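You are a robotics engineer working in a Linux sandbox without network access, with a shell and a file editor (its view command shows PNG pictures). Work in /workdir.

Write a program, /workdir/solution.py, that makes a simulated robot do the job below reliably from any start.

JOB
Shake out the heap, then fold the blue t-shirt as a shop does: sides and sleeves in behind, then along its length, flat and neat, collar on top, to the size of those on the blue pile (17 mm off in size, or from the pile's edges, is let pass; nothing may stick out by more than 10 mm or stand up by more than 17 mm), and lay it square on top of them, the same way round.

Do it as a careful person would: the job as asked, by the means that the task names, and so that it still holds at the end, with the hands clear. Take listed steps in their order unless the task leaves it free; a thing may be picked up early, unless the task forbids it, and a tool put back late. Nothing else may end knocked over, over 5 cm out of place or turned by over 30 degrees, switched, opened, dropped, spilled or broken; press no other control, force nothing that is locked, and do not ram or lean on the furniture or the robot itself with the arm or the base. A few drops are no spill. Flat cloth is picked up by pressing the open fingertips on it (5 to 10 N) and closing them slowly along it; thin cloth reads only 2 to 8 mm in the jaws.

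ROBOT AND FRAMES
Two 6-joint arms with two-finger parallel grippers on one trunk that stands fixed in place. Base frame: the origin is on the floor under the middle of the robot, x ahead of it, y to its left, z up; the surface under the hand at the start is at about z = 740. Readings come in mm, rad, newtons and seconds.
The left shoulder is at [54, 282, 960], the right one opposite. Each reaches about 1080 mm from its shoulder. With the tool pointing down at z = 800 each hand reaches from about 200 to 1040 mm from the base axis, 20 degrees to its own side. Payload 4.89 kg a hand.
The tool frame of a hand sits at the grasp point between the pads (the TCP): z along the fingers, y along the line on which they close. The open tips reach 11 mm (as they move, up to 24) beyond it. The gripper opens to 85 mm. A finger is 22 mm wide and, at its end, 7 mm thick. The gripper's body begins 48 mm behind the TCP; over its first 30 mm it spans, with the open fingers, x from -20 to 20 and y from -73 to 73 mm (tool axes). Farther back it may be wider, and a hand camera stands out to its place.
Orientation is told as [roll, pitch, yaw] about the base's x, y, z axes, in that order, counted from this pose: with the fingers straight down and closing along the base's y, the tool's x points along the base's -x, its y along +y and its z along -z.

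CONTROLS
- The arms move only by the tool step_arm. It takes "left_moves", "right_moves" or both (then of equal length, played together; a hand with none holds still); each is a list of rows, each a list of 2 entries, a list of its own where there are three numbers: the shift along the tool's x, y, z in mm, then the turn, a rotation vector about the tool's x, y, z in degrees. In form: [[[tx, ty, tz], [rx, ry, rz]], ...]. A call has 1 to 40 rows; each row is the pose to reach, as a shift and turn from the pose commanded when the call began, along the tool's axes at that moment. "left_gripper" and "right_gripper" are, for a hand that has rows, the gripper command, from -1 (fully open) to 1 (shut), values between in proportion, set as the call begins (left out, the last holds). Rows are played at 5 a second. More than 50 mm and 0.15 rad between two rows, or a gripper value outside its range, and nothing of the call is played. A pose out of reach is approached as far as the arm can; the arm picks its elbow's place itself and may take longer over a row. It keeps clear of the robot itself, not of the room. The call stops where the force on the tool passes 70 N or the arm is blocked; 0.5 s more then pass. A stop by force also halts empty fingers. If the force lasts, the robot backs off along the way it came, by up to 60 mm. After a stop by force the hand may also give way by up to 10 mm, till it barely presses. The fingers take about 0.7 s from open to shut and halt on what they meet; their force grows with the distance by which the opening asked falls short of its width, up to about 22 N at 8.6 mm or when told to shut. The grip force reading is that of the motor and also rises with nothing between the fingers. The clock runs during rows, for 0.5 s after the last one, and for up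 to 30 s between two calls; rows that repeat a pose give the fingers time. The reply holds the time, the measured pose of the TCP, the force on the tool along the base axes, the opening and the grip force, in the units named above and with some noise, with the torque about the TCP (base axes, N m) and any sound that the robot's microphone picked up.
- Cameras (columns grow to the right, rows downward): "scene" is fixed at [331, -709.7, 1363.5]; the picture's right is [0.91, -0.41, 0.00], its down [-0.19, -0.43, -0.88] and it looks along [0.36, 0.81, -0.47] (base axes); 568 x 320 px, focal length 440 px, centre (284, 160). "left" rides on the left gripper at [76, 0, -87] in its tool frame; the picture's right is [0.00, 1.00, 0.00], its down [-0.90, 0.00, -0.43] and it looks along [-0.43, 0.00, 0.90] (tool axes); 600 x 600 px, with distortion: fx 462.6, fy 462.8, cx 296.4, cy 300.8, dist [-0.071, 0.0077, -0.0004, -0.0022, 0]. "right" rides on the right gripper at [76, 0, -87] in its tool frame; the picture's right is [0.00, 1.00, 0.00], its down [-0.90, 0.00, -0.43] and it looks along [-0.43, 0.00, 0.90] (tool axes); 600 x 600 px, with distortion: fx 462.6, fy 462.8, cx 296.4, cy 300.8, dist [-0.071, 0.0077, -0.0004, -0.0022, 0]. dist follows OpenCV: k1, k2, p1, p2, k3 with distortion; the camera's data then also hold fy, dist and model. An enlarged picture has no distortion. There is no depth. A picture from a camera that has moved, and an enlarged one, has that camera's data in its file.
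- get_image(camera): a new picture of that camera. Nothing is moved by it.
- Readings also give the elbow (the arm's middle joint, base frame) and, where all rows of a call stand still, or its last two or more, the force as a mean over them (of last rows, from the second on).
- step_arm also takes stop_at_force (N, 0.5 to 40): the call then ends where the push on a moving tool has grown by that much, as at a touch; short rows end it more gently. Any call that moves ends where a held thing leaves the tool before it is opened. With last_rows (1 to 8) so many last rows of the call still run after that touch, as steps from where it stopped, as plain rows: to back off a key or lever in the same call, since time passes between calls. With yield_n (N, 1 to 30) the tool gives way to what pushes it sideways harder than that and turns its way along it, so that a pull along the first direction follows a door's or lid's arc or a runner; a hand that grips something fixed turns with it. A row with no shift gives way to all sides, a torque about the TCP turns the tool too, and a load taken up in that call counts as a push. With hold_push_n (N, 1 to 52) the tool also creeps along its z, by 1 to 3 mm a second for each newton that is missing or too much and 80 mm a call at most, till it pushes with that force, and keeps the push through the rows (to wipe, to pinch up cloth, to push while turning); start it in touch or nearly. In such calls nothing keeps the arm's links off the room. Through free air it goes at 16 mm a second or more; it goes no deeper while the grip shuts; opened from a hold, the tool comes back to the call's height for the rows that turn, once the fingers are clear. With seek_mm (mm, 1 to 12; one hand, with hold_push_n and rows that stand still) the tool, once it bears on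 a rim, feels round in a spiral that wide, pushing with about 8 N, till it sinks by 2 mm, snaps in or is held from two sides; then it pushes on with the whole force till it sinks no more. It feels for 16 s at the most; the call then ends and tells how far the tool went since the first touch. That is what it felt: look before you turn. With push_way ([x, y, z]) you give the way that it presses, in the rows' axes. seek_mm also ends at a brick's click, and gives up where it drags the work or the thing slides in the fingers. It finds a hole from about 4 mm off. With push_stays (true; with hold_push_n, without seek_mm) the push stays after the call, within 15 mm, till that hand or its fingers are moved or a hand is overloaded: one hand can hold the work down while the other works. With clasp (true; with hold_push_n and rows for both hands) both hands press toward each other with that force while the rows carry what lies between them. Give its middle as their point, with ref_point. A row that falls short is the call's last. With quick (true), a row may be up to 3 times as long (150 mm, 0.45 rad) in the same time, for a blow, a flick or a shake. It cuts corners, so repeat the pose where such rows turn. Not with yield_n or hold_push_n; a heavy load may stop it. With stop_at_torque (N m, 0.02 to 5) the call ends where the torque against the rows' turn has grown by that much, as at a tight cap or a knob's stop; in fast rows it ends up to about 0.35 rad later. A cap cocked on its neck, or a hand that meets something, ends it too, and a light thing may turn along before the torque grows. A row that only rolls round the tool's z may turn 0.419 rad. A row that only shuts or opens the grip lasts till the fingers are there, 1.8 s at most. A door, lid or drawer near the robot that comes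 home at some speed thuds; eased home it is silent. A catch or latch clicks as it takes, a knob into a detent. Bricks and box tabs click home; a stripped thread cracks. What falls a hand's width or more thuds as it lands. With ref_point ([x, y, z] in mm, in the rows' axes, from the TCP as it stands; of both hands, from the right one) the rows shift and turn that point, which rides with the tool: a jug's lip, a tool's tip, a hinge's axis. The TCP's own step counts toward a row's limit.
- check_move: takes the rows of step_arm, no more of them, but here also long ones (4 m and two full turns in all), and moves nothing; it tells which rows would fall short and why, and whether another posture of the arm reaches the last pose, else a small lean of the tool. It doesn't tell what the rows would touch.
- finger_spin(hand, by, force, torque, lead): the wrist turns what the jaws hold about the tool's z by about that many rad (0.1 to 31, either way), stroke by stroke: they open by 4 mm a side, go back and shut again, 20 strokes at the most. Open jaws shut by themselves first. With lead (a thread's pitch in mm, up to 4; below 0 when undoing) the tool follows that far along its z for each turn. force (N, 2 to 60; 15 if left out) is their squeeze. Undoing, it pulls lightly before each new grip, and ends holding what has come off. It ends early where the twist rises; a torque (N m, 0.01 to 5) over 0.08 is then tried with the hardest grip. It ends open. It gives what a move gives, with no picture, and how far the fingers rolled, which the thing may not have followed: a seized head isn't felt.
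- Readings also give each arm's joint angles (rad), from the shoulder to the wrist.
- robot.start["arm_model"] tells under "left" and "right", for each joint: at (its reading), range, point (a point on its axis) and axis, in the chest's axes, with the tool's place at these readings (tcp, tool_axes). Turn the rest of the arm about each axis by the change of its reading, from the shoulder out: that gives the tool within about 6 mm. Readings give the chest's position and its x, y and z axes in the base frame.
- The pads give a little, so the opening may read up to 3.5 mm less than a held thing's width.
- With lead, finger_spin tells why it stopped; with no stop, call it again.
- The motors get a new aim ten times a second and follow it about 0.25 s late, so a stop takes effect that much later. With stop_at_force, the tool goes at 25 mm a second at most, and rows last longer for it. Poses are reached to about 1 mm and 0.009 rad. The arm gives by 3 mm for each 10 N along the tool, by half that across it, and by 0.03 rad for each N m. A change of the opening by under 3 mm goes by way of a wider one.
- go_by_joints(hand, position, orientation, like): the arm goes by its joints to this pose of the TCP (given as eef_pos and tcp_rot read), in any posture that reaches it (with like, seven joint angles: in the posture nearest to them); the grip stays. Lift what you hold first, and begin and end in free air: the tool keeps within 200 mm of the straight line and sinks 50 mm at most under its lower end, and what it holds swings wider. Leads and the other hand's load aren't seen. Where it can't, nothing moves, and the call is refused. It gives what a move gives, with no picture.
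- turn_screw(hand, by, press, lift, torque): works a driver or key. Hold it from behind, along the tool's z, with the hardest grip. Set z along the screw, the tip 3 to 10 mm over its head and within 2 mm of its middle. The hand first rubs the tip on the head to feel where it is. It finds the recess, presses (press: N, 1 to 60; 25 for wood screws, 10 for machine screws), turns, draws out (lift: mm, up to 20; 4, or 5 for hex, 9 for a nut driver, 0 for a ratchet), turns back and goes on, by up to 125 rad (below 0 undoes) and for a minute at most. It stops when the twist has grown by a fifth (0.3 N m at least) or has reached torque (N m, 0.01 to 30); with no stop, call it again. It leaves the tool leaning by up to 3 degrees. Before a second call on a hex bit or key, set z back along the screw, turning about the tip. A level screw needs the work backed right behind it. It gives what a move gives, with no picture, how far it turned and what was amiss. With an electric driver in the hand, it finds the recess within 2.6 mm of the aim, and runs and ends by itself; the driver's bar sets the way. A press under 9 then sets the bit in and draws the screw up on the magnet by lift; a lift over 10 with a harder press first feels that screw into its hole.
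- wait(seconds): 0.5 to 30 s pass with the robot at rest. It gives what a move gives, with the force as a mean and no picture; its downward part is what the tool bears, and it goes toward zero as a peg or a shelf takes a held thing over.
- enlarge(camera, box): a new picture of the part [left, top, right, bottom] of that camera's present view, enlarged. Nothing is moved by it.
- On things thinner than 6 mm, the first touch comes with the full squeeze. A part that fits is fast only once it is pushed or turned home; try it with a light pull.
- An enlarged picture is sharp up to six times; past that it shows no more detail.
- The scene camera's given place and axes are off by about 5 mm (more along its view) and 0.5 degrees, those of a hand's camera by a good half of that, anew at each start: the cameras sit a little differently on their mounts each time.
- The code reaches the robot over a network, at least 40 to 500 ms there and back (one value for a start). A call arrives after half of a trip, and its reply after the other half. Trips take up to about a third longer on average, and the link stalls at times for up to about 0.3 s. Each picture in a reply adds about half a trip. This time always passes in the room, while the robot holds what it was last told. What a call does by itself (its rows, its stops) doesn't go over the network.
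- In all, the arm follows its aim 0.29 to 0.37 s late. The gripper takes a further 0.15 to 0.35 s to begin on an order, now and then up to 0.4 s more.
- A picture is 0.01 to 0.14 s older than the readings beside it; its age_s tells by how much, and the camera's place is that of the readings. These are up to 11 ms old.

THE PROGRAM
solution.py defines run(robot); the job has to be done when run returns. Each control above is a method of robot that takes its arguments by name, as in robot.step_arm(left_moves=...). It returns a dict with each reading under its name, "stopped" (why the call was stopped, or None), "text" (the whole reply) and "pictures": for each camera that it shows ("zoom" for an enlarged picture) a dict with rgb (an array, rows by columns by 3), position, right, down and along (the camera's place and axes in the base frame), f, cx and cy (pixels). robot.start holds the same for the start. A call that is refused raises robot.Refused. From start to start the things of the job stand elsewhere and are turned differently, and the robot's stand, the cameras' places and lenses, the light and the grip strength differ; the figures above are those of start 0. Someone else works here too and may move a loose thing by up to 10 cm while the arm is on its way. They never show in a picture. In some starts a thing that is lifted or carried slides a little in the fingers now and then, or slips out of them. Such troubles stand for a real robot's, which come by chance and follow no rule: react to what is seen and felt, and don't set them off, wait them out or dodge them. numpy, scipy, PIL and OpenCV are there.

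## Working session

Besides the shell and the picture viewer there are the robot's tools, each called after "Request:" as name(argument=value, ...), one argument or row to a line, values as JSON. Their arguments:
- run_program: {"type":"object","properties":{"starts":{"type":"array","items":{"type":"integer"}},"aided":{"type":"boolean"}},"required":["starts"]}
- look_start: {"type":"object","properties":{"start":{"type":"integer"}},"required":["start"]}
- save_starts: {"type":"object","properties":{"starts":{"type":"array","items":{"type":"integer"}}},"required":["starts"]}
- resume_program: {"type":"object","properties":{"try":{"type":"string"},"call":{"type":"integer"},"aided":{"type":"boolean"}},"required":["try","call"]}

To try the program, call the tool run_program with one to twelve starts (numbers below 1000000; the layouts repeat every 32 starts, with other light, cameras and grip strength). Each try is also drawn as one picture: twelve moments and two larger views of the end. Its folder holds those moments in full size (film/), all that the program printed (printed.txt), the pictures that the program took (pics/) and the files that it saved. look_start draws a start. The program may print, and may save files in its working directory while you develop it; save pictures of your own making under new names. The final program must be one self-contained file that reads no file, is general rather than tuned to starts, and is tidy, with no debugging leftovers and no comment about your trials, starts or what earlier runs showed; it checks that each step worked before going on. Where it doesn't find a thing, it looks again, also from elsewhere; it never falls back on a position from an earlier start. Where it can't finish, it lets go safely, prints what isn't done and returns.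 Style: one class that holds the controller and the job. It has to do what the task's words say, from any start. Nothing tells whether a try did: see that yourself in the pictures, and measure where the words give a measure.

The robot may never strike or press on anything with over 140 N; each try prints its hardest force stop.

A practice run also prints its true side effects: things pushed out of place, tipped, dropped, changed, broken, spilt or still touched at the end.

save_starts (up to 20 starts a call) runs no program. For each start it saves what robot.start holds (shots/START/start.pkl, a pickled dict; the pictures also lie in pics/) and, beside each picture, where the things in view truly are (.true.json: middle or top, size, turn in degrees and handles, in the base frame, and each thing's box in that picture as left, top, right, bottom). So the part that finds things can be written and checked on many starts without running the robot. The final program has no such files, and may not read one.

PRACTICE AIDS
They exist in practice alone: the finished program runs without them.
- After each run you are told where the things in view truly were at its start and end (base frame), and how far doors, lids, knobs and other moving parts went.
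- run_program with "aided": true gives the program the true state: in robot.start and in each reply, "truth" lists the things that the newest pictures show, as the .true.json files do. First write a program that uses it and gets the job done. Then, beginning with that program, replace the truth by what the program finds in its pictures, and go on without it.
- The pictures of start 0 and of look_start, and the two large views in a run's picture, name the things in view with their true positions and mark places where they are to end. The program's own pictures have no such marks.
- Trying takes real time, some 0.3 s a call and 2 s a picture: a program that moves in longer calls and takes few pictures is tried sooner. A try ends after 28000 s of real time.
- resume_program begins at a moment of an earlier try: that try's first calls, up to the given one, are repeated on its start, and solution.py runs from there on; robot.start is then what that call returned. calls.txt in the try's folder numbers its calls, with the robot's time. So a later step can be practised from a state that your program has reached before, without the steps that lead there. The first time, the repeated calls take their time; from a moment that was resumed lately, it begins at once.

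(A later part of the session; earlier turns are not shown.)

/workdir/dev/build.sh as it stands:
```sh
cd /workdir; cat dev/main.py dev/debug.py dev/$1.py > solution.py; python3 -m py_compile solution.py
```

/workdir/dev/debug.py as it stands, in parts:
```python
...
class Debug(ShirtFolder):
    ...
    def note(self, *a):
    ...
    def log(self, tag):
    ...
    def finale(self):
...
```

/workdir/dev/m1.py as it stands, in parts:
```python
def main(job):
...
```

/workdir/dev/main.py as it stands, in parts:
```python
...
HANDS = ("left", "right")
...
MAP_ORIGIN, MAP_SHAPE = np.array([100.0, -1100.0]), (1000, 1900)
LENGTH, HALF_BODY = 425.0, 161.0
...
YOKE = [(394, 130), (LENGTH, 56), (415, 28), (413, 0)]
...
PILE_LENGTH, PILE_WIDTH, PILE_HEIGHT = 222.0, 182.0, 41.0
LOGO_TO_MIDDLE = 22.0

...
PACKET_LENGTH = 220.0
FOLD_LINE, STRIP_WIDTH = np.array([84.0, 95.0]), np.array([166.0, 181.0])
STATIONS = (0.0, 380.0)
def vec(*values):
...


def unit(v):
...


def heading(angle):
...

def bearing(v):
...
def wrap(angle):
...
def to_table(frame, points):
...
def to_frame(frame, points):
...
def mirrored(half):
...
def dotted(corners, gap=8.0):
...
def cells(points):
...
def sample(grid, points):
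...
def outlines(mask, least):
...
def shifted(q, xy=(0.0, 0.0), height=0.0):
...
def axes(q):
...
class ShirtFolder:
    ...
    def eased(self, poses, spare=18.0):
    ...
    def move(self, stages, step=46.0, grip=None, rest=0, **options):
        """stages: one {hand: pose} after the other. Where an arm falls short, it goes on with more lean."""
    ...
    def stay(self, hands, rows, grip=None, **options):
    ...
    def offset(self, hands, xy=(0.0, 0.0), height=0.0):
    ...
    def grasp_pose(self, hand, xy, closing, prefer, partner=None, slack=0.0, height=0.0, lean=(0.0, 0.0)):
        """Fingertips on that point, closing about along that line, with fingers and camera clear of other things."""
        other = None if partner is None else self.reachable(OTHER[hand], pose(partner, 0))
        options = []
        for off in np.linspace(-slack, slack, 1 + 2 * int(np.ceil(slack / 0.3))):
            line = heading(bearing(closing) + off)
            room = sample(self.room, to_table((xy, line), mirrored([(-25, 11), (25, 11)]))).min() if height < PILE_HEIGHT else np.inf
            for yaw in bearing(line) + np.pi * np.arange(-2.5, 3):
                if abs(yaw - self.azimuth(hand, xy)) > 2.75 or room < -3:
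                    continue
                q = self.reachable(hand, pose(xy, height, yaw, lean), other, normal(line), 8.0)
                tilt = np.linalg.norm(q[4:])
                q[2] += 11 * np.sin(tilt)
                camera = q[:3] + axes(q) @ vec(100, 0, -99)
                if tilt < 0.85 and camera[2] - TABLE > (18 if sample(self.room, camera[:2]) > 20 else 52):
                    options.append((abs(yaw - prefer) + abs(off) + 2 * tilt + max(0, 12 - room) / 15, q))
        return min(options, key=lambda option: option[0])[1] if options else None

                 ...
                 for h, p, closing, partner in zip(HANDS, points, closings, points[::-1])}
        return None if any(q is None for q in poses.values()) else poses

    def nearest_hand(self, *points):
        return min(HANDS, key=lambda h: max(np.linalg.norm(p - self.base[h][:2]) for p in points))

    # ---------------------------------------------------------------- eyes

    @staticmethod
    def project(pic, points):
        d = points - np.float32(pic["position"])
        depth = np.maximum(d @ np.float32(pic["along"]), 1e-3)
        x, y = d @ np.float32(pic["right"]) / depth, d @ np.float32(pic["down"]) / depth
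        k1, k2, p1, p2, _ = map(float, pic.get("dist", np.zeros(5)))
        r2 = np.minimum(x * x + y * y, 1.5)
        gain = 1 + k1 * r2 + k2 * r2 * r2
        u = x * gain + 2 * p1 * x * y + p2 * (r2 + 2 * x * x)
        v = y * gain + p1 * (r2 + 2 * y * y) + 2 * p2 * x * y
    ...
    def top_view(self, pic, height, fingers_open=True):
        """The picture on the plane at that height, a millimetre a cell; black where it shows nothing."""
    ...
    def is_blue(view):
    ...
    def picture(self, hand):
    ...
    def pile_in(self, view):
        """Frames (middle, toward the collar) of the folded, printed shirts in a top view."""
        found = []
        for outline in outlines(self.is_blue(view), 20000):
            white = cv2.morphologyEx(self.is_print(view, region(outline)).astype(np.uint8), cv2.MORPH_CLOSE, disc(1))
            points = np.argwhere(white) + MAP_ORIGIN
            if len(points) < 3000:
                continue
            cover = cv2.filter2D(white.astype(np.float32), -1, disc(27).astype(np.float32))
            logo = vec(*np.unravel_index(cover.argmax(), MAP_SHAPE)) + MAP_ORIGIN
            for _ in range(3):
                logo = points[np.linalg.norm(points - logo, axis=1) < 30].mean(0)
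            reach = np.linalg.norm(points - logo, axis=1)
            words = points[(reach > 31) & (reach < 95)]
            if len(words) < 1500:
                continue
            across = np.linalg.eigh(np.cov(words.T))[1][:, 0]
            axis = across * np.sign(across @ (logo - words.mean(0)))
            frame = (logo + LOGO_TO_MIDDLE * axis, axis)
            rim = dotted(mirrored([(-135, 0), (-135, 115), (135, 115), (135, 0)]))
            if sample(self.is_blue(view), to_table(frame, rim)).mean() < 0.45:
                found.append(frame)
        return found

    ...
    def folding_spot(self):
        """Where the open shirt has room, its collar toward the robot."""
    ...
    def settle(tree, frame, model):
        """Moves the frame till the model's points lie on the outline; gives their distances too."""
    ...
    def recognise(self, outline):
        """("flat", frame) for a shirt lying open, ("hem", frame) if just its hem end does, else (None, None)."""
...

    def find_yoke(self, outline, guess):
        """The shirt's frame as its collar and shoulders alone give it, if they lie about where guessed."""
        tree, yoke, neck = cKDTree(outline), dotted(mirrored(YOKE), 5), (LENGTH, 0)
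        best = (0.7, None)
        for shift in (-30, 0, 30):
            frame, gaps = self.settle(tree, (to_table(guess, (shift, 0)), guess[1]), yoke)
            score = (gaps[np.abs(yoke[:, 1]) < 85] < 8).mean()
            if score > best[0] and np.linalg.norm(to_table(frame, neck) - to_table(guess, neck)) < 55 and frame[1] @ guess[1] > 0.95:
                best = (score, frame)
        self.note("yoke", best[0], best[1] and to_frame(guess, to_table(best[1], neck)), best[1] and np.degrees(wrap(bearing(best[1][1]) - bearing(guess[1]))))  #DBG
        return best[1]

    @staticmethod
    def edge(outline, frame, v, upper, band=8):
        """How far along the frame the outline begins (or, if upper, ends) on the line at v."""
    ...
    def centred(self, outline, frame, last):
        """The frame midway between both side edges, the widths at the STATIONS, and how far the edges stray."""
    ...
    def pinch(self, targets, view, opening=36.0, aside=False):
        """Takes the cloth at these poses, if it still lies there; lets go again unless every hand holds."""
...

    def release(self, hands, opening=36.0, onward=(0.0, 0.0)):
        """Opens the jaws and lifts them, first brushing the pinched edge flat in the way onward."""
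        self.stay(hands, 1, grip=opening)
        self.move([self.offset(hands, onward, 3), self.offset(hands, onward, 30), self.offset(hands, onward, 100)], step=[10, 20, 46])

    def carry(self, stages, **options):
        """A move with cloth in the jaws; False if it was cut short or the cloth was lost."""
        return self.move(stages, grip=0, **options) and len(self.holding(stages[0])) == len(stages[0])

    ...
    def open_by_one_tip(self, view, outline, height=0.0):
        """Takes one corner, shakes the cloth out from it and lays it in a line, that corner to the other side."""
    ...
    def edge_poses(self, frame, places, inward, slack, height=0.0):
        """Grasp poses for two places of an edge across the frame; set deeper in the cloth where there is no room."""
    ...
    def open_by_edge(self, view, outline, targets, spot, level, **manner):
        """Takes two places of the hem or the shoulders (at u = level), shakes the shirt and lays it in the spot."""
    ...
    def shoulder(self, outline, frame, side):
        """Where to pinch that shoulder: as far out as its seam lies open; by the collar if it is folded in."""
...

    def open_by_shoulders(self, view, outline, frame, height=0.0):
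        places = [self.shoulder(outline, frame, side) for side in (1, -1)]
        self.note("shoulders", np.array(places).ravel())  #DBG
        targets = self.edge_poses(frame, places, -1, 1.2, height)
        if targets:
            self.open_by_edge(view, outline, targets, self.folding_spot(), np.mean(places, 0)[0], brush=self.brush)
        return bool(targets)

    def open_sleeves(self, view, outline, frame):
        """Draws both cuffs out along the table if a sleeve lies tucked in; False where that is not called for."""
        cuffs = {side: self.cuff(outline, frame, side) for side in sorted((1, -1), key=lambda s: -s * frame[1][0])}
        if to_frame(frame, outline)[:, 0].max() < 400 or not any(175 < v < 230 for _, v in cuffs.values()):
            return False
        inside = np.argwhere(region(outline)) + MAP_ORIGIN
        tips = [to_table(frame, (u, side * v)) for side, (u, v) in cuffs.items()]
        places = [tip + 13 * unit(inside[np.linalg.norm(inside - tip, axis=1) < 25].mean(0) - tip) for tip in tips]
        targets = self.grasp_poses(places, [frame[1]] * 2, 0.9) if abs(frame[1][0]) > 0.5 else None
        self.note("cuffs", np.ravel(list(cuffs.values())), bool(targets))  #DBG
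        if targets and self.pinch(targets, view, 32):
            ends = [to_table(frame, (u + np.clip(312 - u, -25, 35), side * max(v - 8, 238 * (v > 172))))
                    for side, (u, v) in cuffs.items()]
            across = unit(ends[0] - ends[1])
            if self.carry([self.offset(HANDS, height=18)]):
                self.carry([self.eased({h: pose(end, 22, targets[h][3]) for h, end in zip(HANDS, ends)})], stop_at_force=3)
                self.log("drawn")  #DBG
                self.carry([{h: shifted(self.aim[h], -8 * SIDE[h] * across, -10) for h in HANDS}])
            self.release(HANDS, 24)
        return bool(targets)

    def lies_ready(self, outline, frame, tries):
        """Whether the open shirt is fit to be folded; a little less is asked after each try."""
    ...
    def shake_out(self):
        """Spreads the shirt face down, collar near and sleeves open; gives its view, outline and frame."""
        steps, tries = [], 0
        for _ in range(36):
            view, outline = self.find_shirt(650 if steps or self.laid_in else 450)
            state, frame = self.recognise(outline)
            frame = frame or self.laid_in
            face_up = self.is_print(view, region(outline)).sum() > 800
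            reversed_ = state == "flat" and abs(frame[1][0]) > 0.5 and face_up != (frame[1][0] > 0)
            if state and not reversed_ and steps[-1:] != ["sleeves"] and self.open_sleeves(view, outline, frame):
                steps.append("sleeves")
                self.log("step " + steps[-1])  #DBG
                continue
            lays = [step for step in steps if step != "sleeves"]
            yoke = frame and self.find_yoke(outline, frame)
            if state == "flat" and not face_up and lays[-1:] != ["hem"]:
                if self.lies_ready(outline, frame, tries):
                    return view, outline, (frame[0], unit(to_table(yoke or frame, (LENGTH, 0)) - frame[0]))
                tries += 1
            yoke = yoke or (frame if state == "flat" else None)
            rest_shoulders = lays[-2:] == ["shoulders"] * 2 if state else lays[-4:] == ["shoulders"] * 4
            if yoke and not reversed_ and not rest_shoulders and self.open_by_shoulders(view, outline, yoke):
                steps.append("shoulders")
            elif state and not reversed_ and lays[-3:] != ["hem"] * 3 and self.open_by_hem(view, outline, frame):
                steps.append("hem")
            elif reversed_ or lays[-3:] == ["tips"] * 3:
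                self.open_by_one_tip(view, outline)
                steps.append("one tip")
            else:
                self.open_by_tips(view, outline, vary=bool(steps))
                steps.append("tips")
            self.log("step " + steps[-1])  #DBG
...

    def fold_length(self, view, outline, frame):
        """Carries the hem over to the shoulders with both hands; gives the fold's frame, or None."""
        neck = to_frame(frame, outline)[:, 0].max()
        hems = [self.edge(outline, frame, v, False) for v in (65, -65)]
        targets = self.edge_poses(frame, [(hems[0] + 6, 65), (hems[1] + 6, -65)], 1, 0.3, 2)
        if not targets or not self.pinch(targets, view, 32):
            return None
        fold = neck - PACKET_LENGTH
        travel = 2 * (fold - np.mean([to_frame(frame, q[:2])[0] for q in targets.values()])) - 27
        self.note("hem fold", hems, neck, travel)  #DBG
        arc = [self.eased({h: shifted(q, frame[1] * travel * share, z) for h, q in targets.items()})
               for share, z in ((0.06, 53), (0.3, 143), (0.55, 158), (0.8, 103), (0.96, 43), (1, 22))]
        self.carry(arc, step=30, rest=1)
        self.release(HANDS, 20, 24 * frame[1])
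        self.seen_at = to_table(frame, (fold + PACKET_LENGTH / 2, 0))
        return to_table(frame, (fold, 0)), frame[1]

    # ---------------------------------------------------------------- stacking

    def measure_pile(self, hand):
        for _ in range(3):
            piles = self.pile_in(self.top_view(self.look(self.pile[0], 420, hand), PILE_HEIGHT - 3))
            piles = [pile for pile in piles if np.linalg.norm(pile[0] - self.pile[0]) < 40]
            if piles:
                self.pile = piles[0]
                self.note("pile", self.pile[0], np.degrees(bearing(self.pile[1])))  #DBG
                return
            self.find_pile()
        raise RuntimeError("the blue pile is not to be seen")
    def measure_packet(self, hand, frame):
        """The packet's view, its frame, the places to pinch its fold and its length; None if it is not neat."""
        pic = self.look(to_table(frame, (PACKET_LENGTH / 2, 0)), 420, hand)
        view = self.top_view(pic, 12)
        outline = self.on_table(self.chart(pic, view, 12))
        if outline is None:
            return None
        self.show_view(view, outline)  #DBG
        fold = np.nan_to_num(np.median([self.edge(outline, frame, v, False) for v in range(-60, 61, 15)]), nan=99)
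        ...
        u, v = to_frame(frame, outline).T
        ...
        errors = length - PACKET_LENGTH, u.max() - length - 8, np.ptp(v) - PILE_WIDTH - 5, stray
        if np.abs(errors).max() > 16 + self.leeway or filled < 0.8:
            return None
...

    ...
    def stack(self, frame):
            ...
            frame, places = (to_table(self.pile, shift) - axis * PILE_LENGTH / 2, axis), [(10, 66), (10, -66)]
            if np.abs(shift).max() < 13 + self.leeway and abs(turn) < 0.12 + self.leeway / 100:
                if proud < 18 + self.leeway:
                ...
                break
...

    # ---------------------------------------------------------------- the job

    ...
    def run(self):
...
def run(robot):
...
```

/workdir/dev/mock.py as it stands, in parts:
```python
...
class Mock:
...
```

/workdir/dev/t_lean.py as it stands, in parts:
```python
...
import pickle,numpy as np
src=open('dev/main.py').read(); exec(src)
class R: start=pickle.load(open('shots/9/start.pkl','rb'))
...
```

View /workdir/view/m.png

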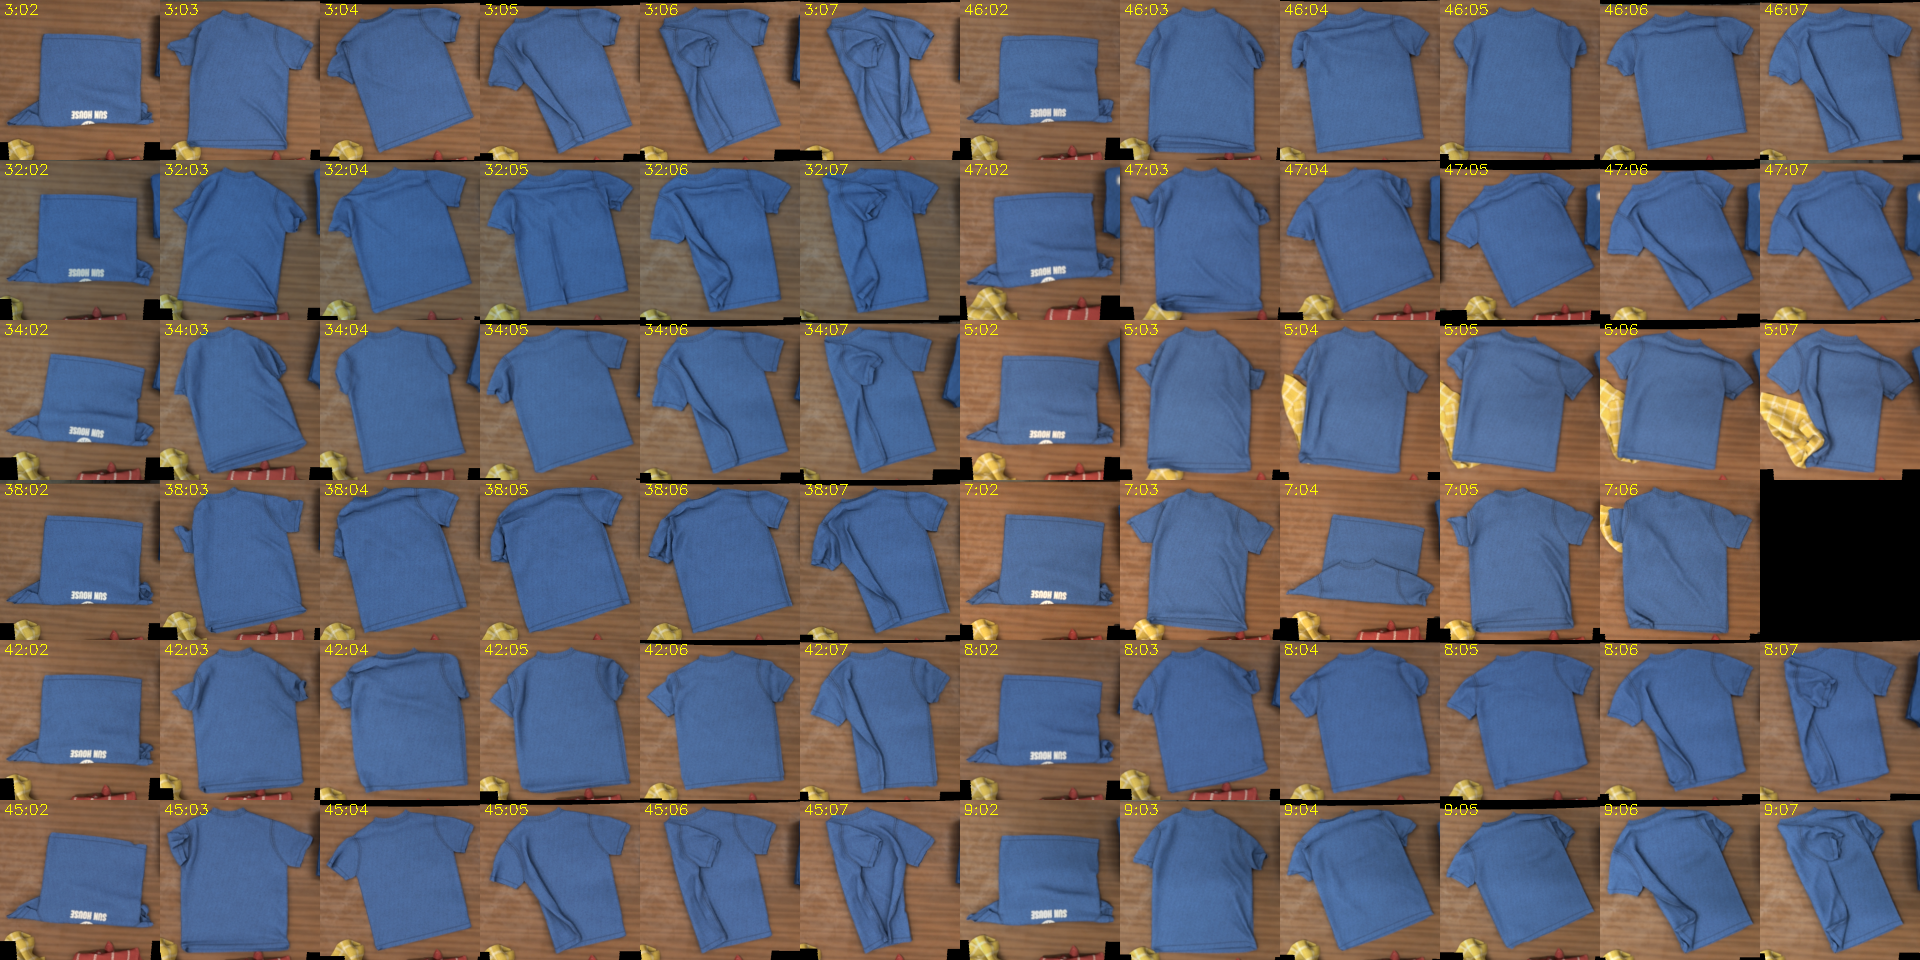

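```bash
cd /workdir; cp dev/main.py dev/main_v5.py; cat > dev/patch5.py <<'E'
s=open('dev/main.py').read()
def rep(a,b):
    global s
    assert s.count(a)==1,(s.count(a),a)
    s=s.replace(a,b)
def between(a,b,new):
    global s
    i=s.index(a); j=s.index(b,i); s=s[:i]+new+s[j:]
rep("FOLD_LINE, STRIP_WIDTH = np.array([84.0, 95.0]), np.array([166.0, 181.0])","FOLD_LINE, STRIP_WIDTH = np.array([82.0, 91.0]), np.array([163.0, 180.0])")
rep("LOGO_TO_MIDDLE = 22.0","LOGO_TO_MIDDLE, PRINT_TILT = (21.0, -2.0), 0.016")
rep("""            axis = across * np.sign(across @ (logo - words.mean(0)))
            frame = (logo + LOGO_TO_MIDDLE * axis, axis)
""","""            axis = heading(bearing(across * np.sign(across @ (logo - words.mean(0)))) - PRINT_TILT)
            frame = (to_table((logo, axis), LOGO_TO_MIDDLE), axis)
""")
rep("""            room = sample(self.room, to_table((xy, line), mirrored([(-25, 11), (25, 11)]))).min() if height < PILE_HEIGHT else np.inf
""","""            fingers = to_table((xy, line), mirrored([(-25, 11), (25, 11)]))
            off_pile = (np.abs(to_frame(self.pile, fingers)) - vec(PILE_LENGTH, PILE_WIDTH) / 2).max(1).min()
            room = min(sample(self.room, fingers).min(), off_pile - 25) if height < PILE_HEIGHT else np.inf
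""")
between("    def release(","    def carry(",'''    def release(self, hands, opening=36.0, onward=(0.0, 0.0)):
        """Opens the jaws, brushes the pinched edge flat in the way onward and draws the fingers out lengthwise."""
        self.stay(hands, 1, grip=opening)
        brushed = self.offset(hands, onward, 3)
        self.move([{h: shifted(q, height=up) - vec(*back * axes(q)[:, 2], 0, 0, 0) for h, q in brushed.items()}
                   for back, up in ((0, 0), (30, 0), (60, 45))], step=[10, 20, 46])

''')
between("    def find_yoke(","    @staticmethod\n    def edge(",'''    def find_yoke(self, outline, guess):
        """The shirt's frame as its collar and shoulders alone give it, if they lie about where guessed."""
        tree, yoke = cKDTree(outline), dotted(mirrored(YOKE), 5)
        best = (0.7, None)
        for shift in (-90, -60, -30, 0, 30):
            frame, gaps = self.settle(tree, (to_table(guess, (shift, 0)), guess[1]), yoke)
            score = (gaps[np.abs(yoke[:, 1]) < 85] < 8).mean()
            u, v = to_frame(guess, to_table(frame, (LENGTH, 0)))
            if score > best[0] and -110 < u - LENGTH < 55 and abs(v) < 50 and frame[1] @ guess[1] > 0.95:
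                best = (score, frame)
        self.note("yoke", best[0], best[1] and to_frame(guess, to_table(best[1], (LENGTH, 0))), best[1] and np.degrees(wrap(bearing(best[1][1]) - bearing(guess[1]))))  #DBG
        return best[1]

''')
between("    def open_by_shoulders(","    def open_sleeves(",'''    def open_by_shoulders(self, view, outline, frame, places=None, height=0.0):
        places = places or [self.shoulder(outline, frame, side) for side in (1, -1)]
        self.note("shoulders", np.array(places).ravel())  #DBG
        targets = self.edge_poses(frame, places, -1, 1.2, height)
        if targets:
            self.open_by_edge(view, outline, targets, self.folding_spot(), np.mean(places, 0)[0], brush=self.brush)
        return bool(targets)

''')
rep("side * max(v - 8, 238 * (v > 172))","side * max(v - 10, 230 * (v > 172))")
rep("for h, end in zip(HANDS, ends)})], stop_at_force=3)","for h, end in zip(HANDS, ends)})], stop_at_force=2.5)")
between("            if state and not reversed_ and steps[-1:]","                steps.append(\"shoulders\")",'''            usable, last = state and not reversed_, steps[-1] if steps else None
            lays = [step for step in steps if step != "sleeves"]
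            yoke = frame and self.find_yoke(outline, frame)
            if state == "flat" and not face_up and last not in ("hem", "sleeves"):
                if self.lies_ready(outline, frame, tries):
                    return view, outline, (frame[0], unit(to_table(yoke or frame, (LENGTH, 0)) - frame[0]))
                tries += 1
            if not yoke and state and (state == "flat" or last == "sleeves"):
                yoke = (to_table(frame, (min(to_frame(frame, outline)[:, 0].max() - LENGTH, 0), 0)), frame[1])
            rest_shoulders = last == "shoulders" and lays[-3:] == ["shoulders"] * 3
            if usable and last != "sleeves" and steps[-6:].count("sleeves") < 2 and self.open_sleeves(view, outline, frame):
                steps.append("sleeves")
            elif yoke and not reversed_ and not rest_shoulders and self.open_by_shoulders(view, outline, yoke):
''')
rep("elif state and not reversed_ and lays[-3:]","elif usable and lays[-3:]")
between("    def fold_length(","    # ---------------------------------------------------------------- stacking",'''    def fold_length(self, view, outline, frame):
        """Carries the hem over to the shoulders with both hands; gives the fold's frame, or None.

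        The hem first goes straight up, which draws the collar out to where both arms have room.
        """
        targets = self.edge_poses(frame, [(self.edge(outline, frame, v, False) + 6, v) for v in (65, -65)], 1, 0.3, 2)
        if not targets or not self.pinch(targets, view, 32):
            return None
        neck = to_frame(frame, outline)[:, 0].max()
        flap = {h: neck - PACKET_LENGTH - to_frame(frame, q[:2])[0] for h, q in targets.items()}

        def arc(*stages):
            return [self.eased({h: shifted(q, frame[1] * (share * flap[h] + onward), z) for h, q in targets.items()})
                    for share, onward, z in stages]

        if not self.carry(arc((0, 5, 50), (0, 0, 165), (0.3, 0, 165), (0.65, 0, 160), (1.1, 0, 120)), step=30, rest=1):
            self.release(HANDS)
            return None
        seen = [to_frame(frame, o) for h in HANDS for o in outlines(self.is_blue(self.top_view(self.picture(h), 6, False)), 1500)]
        drawn = np.clip(neck - max((o[np.abs(o[:, 1]) < 80, 0].max(initial=0) for o in seen), default=0), 30, 130)
        self.note("hem fold", list(flap.values()), neck, "drawn", drawn, [neck - o[np.abs(o[:, 1]) < 80, 0].max(initial=0) for o in seen])  #DBG
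        self.carry(arc((2, -drawn - 65, 78), (2, -drawn - 43, 43), (2, -drawn - 27, 22)), step=25, rest=1)
        self.log("hem over")  #DBG
        self.release(HANDS, 20, 24 * frame[1])
        self.seen_at = to_table(frame, (neck - drawn - PACKET_LENGTH / 2, 0))
        return to_table(frame, (neck - drawn - PACKET_LENGTH, 0)), frame[1]

''')
rep("if np.abs(errors).max() > 16 + self.leeway or filled < 0.8:","if np.abs(errors).max() > 30 or filled < 0.72:")
between("            if np.abs(shift).max() < 13 + self.leeway and abs(turn)","    # ---------------------------------------------------------------- the job",'''            if np.abs(shift).max() < 13 and abs(turn) < 0.09 + self.leeway / 100 and proud < 11.5 + self.leeway:
                return True
            if proud - np.abs(shift).max() > 8 and abs(turn) < 0.12:
                break
        collar = (to_table(frame, (PILE_LENGTH - LENGTH, 0)), frame[1])
        if not self.open_by_shoulders(view, outline, collar, [(LENGTH - 30, 66), (LENGTH - 30, -66)], PILE_HEIGHT + 8):
            self.open_by_one_tip(view, outline, PILE_HEIGHT)
        return False

''')
open('dev/main.py','w').write(s)
E
python3 dev/patch5.py && grep -n -A42 "def shake_out" dev/main.py && grep -n -A45 "def stack" dev/main.py
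```

```text
843:    def shake_out(self):
844-        """Spreads the shirt face down, collar near and sleeves open; gives its view, outline and frame."""
845-        steps, tries = [], 0
846-        for _ in range(36):
847-            view, outline = self.find_shirt(650 if steps or self.laid_in else 450)
848-            state, frame = self.recognise(outline)
849-            frame = frame or self.laid_in
850-            face_up = self.is_print(view, region(outline)).sum() > 800
851-            reversed_ = state == "flat" and abs(frame[1][0]) > 0.5 and face_up != (frame[1][0] > 0)
852-            usable, last = state and not reversed_, steps[-1] if steps else None
853-            lays = [step for step in steps if step != "sleeves"]
854-            yoke = frame and self.find_yoke(outline, frame)
855-            if state == "flat" and not face_up and last not in ("hem", "sleeves"):
856-                if self.lies_ready(outline, frame, tries):
857-                    return view, outline, (frame[0], unit(to_table(yoke or frame, (LENGTH, 0)) - frame[0]))
858-                tries += 1
859-            if not yoke and state and (state == "flat" or last == "sleeves"):
860-                yoke = (to_table(frame, (min(to_frame(frame, outline)[:, 0].max() - LENGTH, 0), 0)), frame[1])
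861-            rest_shoulders = last == "shoulders" and lays[-3:] == ["shoulders"] * 3
862-            if usable and last != "sleeves" and steps[-6:].count("sleeves") < 2 and self.open_sleeves(view, outline, frame):
863-                steps.append("sleeves")
864-            elif yoke and not reversed_ and not rest_shoulders and self.open_by_shoulders(view, outline, yoke):
865-                steps.append("shoulders")
866-            elif usable and lays[-3:] != ["hem"] * 3 and self.open_by_hem(view, outline, frame):
867-                steps.append("hem")
868-            elif reversed_ or lays[-3:] == ["tips"] * 3:
869-                self.open_by_one_tip(view, outline)
870-                steps.append("one tip")
871-            else:
872-                self.open_by_tips(view, outline, vary=bool(steps))
873-                steps.append("tips")
874-            self.log("step " + steps[-1])  #DBG
875-        raise RuntimeError("the shirt would not lie flat")
876-
877-    # ---------------------------------------------------------------- folding
878-
879-    def corner_move(self, outline, frame, side, line):
880-        """(start, end, landing height) that fold the corner of the hem in along that line."""
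881-        u = np.nan_to_num(self.edge(outline, frame, side * 135, False)) + 14
882-        local = to_frame(frame, outline) * (1, side)
883-        v = local[np.abs(local[:, 0] - u - 18) < 18, 1].max(initial=100) - 7
884-        return (*to_table(frame, [(u, side * v), (u + 2, side * (2 * line - v + 5))]), 14)
885-
1064:    def stack(self, frame):
1065-        """Lays the packet on the pile and checks it there: lays it anew if it is askew, takes it off if it is untidy."""
1066-        hand = self.nearest_hand(frame[0], to_table(self.pile, (150, 0)))
1067-        self.measure_pile(hand)
1068-        packet = self.measure_packet(hand, frame)
1069-        if not packet:
1070-            return False
1071-        view, frame, places, length = packet
1072-        for height in (0, PILE_HEIGHT, PILE_HEIGHT):
1073-            targets = self.edge_poses(frame, places, 1, 0.0, height + 8)
1074-            if not targets or not self.pinch(targets, view, 46):
1075-                if height:
1076-                    continue
1077-                return False
1078-            if not self.transfer(hand, frame, length, height):
1079-                return False
1080-            pic = self.look(self.pile[0], 420, hand)
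1081-            self.show_result(pic)  #DBG
1082-            view = self.top_view(pic, PILE_HEIGHT + 17)
1083-            outline = min(outlines(self.is_blue(view), 20000), key=lambda o: np.linalg.norm(o.mean(0) - self.pile[0]), default=None)
1084-            if outline is None:
1085-                return False
1086-            printed = self.pile_in(self.top_view(pic, PILE_HEIGHT + 24))
1087-            if not printed:
1088-                self.open_by_one_tip(view, outline, PILE_HEIGHT)
1089-                return False
1090-            shift, turn, proud = self.misfit(outline, printed[0])
1091-            self.note("RESULT misfit", shift, np.degrees(turn), proud)  #DBG
1092-            axis = heading(bearing(self.pile[1]) + turn * (abs(turn) > 0.12))
1093-            frame, places = (to_table(self.pile, shift) - axis * PILE_LENGTH / 2, axis), [(10, 66), (10, -66)]
1094-            if np.abs(shift).max() < 13 and abs(turn) < 0.09 + self.leeway / 100 and proud < 11.5 + self.leeway:
1095-                return True
1096-            if proud - np.abs(shift).max() > 8 and abs(turn) < 0.12:
1097-                break
1098-        collar = (to_table(frame, (PILE_LENGTH - LENGTH, 0)), frame[1])
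1099-        if not self.open_by_shoulders(view, outline, collar, [(LENGTH - 30, 66), (LENGTH - 30, -66)], PILE_HEIGHT + 8):
1100-            self.open_by_one_tip(view, outline, PILE_HEIGHT)
1101-        return False
1102-
1103-    # ---------------------------------------------------------------- the job
1104-
1105-    def fold_and_stack(self):
1106-        self.find_pile()
1107-        for self.leeway in (0, 0, 3, 6, 12):
1108-            strip = self.fold_sides(*self.shake_out())
1109-            fold = strip and self.fold_length(*strip)
```

```bash
cd /workdir; grep -E "^\[" runs/022_start0/log.txt | cut -c1-30 | sed -n '1p;$p'; for s in 69 79 77 40 11 12 70 73; do grep -E "^\[" runs/024_start$s/log.txt | tail -1 | cut -c1-24; done; grep -E "^\[" runs/024_start70/log.txt | cut -c1-40 | tail -22
```

```text
[185s r83 c16] pinched l:[429,
[331s r905 c84] end l:[432, 49
[401s r3133 c188] end l:
[280s r2248 c134] end l:
[321s r2707 c144] end l:
[463s r3328 c201] end l:
[278s r2342 c136] end l:
[354s r2863 c167] end l:
[441s r3488 c185] end l:
[348s r3174 c163] end l:
[149s r1226 c61] pinched l:[268, -214, 4
[156s r1297 c63] taut 290 l:[561, -128, 
[165s r1404 c66] laid l:[257, -216, 7] L
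[169s r1445 c68] step shoulders l:[257, 
[185s r1526 c75] pinched l:[434, 504, 39
[188s r1573 c76] over l:[434, 504, 396] 
[206s r1654 c85] pinched l:[434, 504, 39
[210s r1691 c86] over l:[434, 504, 396] 
[231s r1772 c96] pinched l:[589, -105, 3
[236s r1814 c97] over l:[626, -229, 12] 
[258s r1916 c107] pinched l:[635, -184, 
[291s r2156 c121] pinched l:[442, -237, 
[305s r2480 c124] on pile l:[263, 96, 57
[331s r2713 c136] pinched l:[273, 81, 50
[343s r2925 c139] on pile l:[261, 97, 57
[366s r3099 c150] pinched l:[242, 100, 4
[376s r3195 c153] on pile l:[263, 96, 59
[405s r3316 c166] pinched l:[421, 138, 2
[409s r3350 c168] pinched anew l:[422, 1
[420s r3444 c174] pinched l:[422, 138, 2
[424s r3468 c176] step again l:[417, 139
[441s r3488 c185] end l:[430, 497, 400] 
```

```bash
cd /workdir; cat > dev/t_len.py <<'E'
import sys,glob,re,cv2,numpy as np,pickle,ast
src=open('dev/main.py').read(); exec(src)
class J(ShirtFolder):
    brush=0
    def note(s,*a): print('   ',*a)
    def log(s,t): print(t,{h:np.round(s.aim[h],2).tolist() for h in HANDS})
    def heard(s,x): pass
sys.path.insert(0,'dev')
from mock import Mock
def load(d,k):
    L=open(d+'/log.txt').read()
    o=np.array(ast.literal_eval(re.search(rf'view {k} c \d+ origin (\[.*\])',L).group(1)))
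    im=cv2.imread(d+f'/top{k:02d}.png')[...,::-1]
    view=np.zeros(MAP_SHAPE+(3,),'u1'); c=cells(o)
    view[c[0]:c[0]+600,c[1]:c[1]+600]=im
    return view
for st,kf,ks in ((71,5,8),(77,5,8),(11,5,8)):
    d=f'runs/024_start{st}'; flat=load(d,kf); view=load(d,ks)
    j=J(Mock(lambda n:(np.roll(view,80,0),view*0))); j.room=np.full(MAP_SHAPE,50,'f4'); j.pile=(vec(400,100),vec(1,0))
    state,fr=j.recognise(outlines(j.is_blue(flat),40000)[0]); ol=outlines(j.is_blue(view),40000)[0]
    fr=j.centred(ol,fr,375)[0]
    j.still_there=lambda *a:True
    print(j.fold_length(view,ol,fr), {h:np.round(j.aim[h],2).tolist() for h in HANDS})
for st,ks in ((73,(4,6,8)),(78,(4,6,8)),(66,(4,6,8)),(10,(4,6,8)),(69,(4,6,9)),(40,(4,9)),(12,(4,6)),(71,(4,5))):
    for k in ks:
        view=load(f'runs/024_start{st}',k); ol=outlines(j.is_blue(view),40000)[0]; j.note=lambda *a:None
        state,fr=j.recognise(ol); y=j.find_yoke(ol,fr)
        y2=y or (to_table(fr,(min(to_frame(fr,ol)[:,0].max()-LENGTH,0),0)),fr[1])
        print(st,k,state,y and to_frame(fr,to_table(y,(LENGTH,0))).round(),np.round([j.shoulder(ol,y2,s) for s in (1,-1)]).tolist())
E
python3 dev/t_len.py
```

```text
    fit 1.0 1.0
pinched {'left': [623.02, -223.52, 747.64, -1.31, 0.04, -0.14], 'right': [656.29, -349.08, 747.45, 1.83, -0.04, 0.14]}
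    hem fold [np.float64(209.5690289971574), np.float64(205.39597216618532)] 421.70263313981985 drawn 78.69704896242348 [np.float64(78.69704896242348), np.float64(78.7785074017674)]
hem over {'left': [323.21, -314.94, 765.64, -1.31, -0.06, -0.22], 'right': [365.12, -438.07, 765.64, 1.83, -0.04, 0.14]}
(array([ 516.79774516, -323.86262711]), array([-0.95651434, -0.2916853 ])) {'left': [303.68, -309.1, 872.15, -1.31, -0.31, -0.26], 'right': [344.5, -453.73, 872.97, 1.83, -0.04, 0.14]}
    fit 1.0 1.0
pinched {'left': [615.99, -255.04, 747.64, -1.3, 0.04, -0.14], 'right': [649.79, -380.4, 747.46, 1.84, -0.04, 0.14]}
    hem fold [np.float64(217.1027542327093), np.float64(215.60059139825367)] 429.49546131639926 drawn 77.84962714066097 [np.float64(85.28418916566307), np.float64(77.84962714066097)]
hem over {'left': [299.44, -346.0, 765.64, -1.3, -0.27, -0.27], 'right': [336.79, -470.53, 765.64, 1.84, -0.06, 0.15]}
(array([ 500.10056962, -355.96713298]), array([-0.96110651, -0.27617799])) {'left': [292.02, -336.69, 869.33, -1.3, -0.67, -0.3], 'right': [317.27, -486.01, 872.88, 1.84, -0.06, 0.15]}
    fit 1.0 1.0
pinched {'left': [675.3, -273.72, 747.64, -1.27, 0.04, -0.14], 'right': [712.7, -398.04, 747.34, 1.87, -0.05, 0.14]}
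    hem fold [np.float64(214.82825218058863), np.float64(213.4809747608846)] 428.0512446658276 drawn 77.20291061452826 [np.float64(80.81936770099827), np.float64(77.20291061452826)]
hem over {'left': [365.1, -372.2, 765.64, -1.27, -0.09, -0.19], 'right': [405.72, -495.7, 765.64, 1.87, -0.04, 0.14]}
(array([ 563.79363097, -377.31899288]), array([-0.95312235, -0.30258516])) {'left': [347.46, -368.13, 872.33, -1.27, -0.09, -0.19], 'right': [385.47, -511.53, 872.97, 1.87, -0.04, 0.14]}
73 4 hem None [[369.0, 145.0], [369.0, -115.0]]
73 6 hem [364.  -2.] [[383.0, 145.0], [368.0, -145.0]]
73 8 hem [361.  -4.] [[382.0, 145.0], [374.0, -145.0]]
78 4 hem None [[372.0, 145.0], [364.0, -115.0]]
78 6 hem [367.  -4.] [[383.0, 145.0], [371.0, -145.0]]
78 8 hem [378. -10.] [[391.0, 145.0], [374.0, -145.0]]
66 4 hem None [[373.0, 145.0], [360.0, -145.0]]
66 6 hem [363.   8.] [[371.0, 145.0], [392.0, -145.0]]
66 8 hem [365.   0.] [[372.0, 145.0], [388.0, -145.0]]
10 4 hem None [[374.0, 145.0], [352.0, -115.0]]
10 6 hem [380.   7.] [[377.0, 145.0], [373.0, -145.0]]
10 8 hem [366.  10.] [[374.0, 145.0], [392.0, -145.0]]
69 4 hem [396.   3.] [[365.0, 135.0], [377.0, -145.0]]
69 6 hem [403.   2.] [[379.0, 145.0], [388.0, -145.0]]
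69 9 flat [424.  -1.] [[380.0, 145.0], [379.0, -145.0]]
40 4 hem [395.   6.] [[365.0, 145.0], [371.0, -145.0]]
40 9 hem [399.  -1.] [[378.0, 145.0], [385.0, -145.0]]
12 4 hem [405.   8.] [[367.0, 145.0], [378.0, -145.0]]
12 6 hem [401.  -4.] [[375.0, 145.0], [384.0, -145.0]]
71 4 flat None [[375.0, 145.0], [365.0, -145.0]]
71 5 flat None [[381.0, 145.0], [374.0, -145.0]]
```

```bash
cd /workdir; cat > dev/m1.py <<'E'
def main(job):
    log, misfit = job.log, job.misfit
    t0 = job.state["time_s"]
    def limited(tag):
        log(tag)
        if tag.startswith("step") and job.state["time_s"] > t0 + 470: raise RuntimeError("time")
    job.log = limited
    k = int(abs(job.state["left_eef_pos"][0]) * 10 + abs(job.state["right_eef_pos"][1]) * 10)
    job.brush = (0, 22)[k % 2]
    def strict(*a):
        shift, turn, proud = misfit(*a)
        if job.state["time_s"] < t0 + 290:
            print("    RESULT misfit (forced redo)", shift.round(), np.degrees(turn).round(1), proud.round(1))
            proud = 40.0
        return shift, turn, proud
    job.misfit = strict
    print("VARIANT brush", job.brush)
    job.run()
    job.finale()
E
bash dev/build.sh m1
```

```text
(no output)
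```

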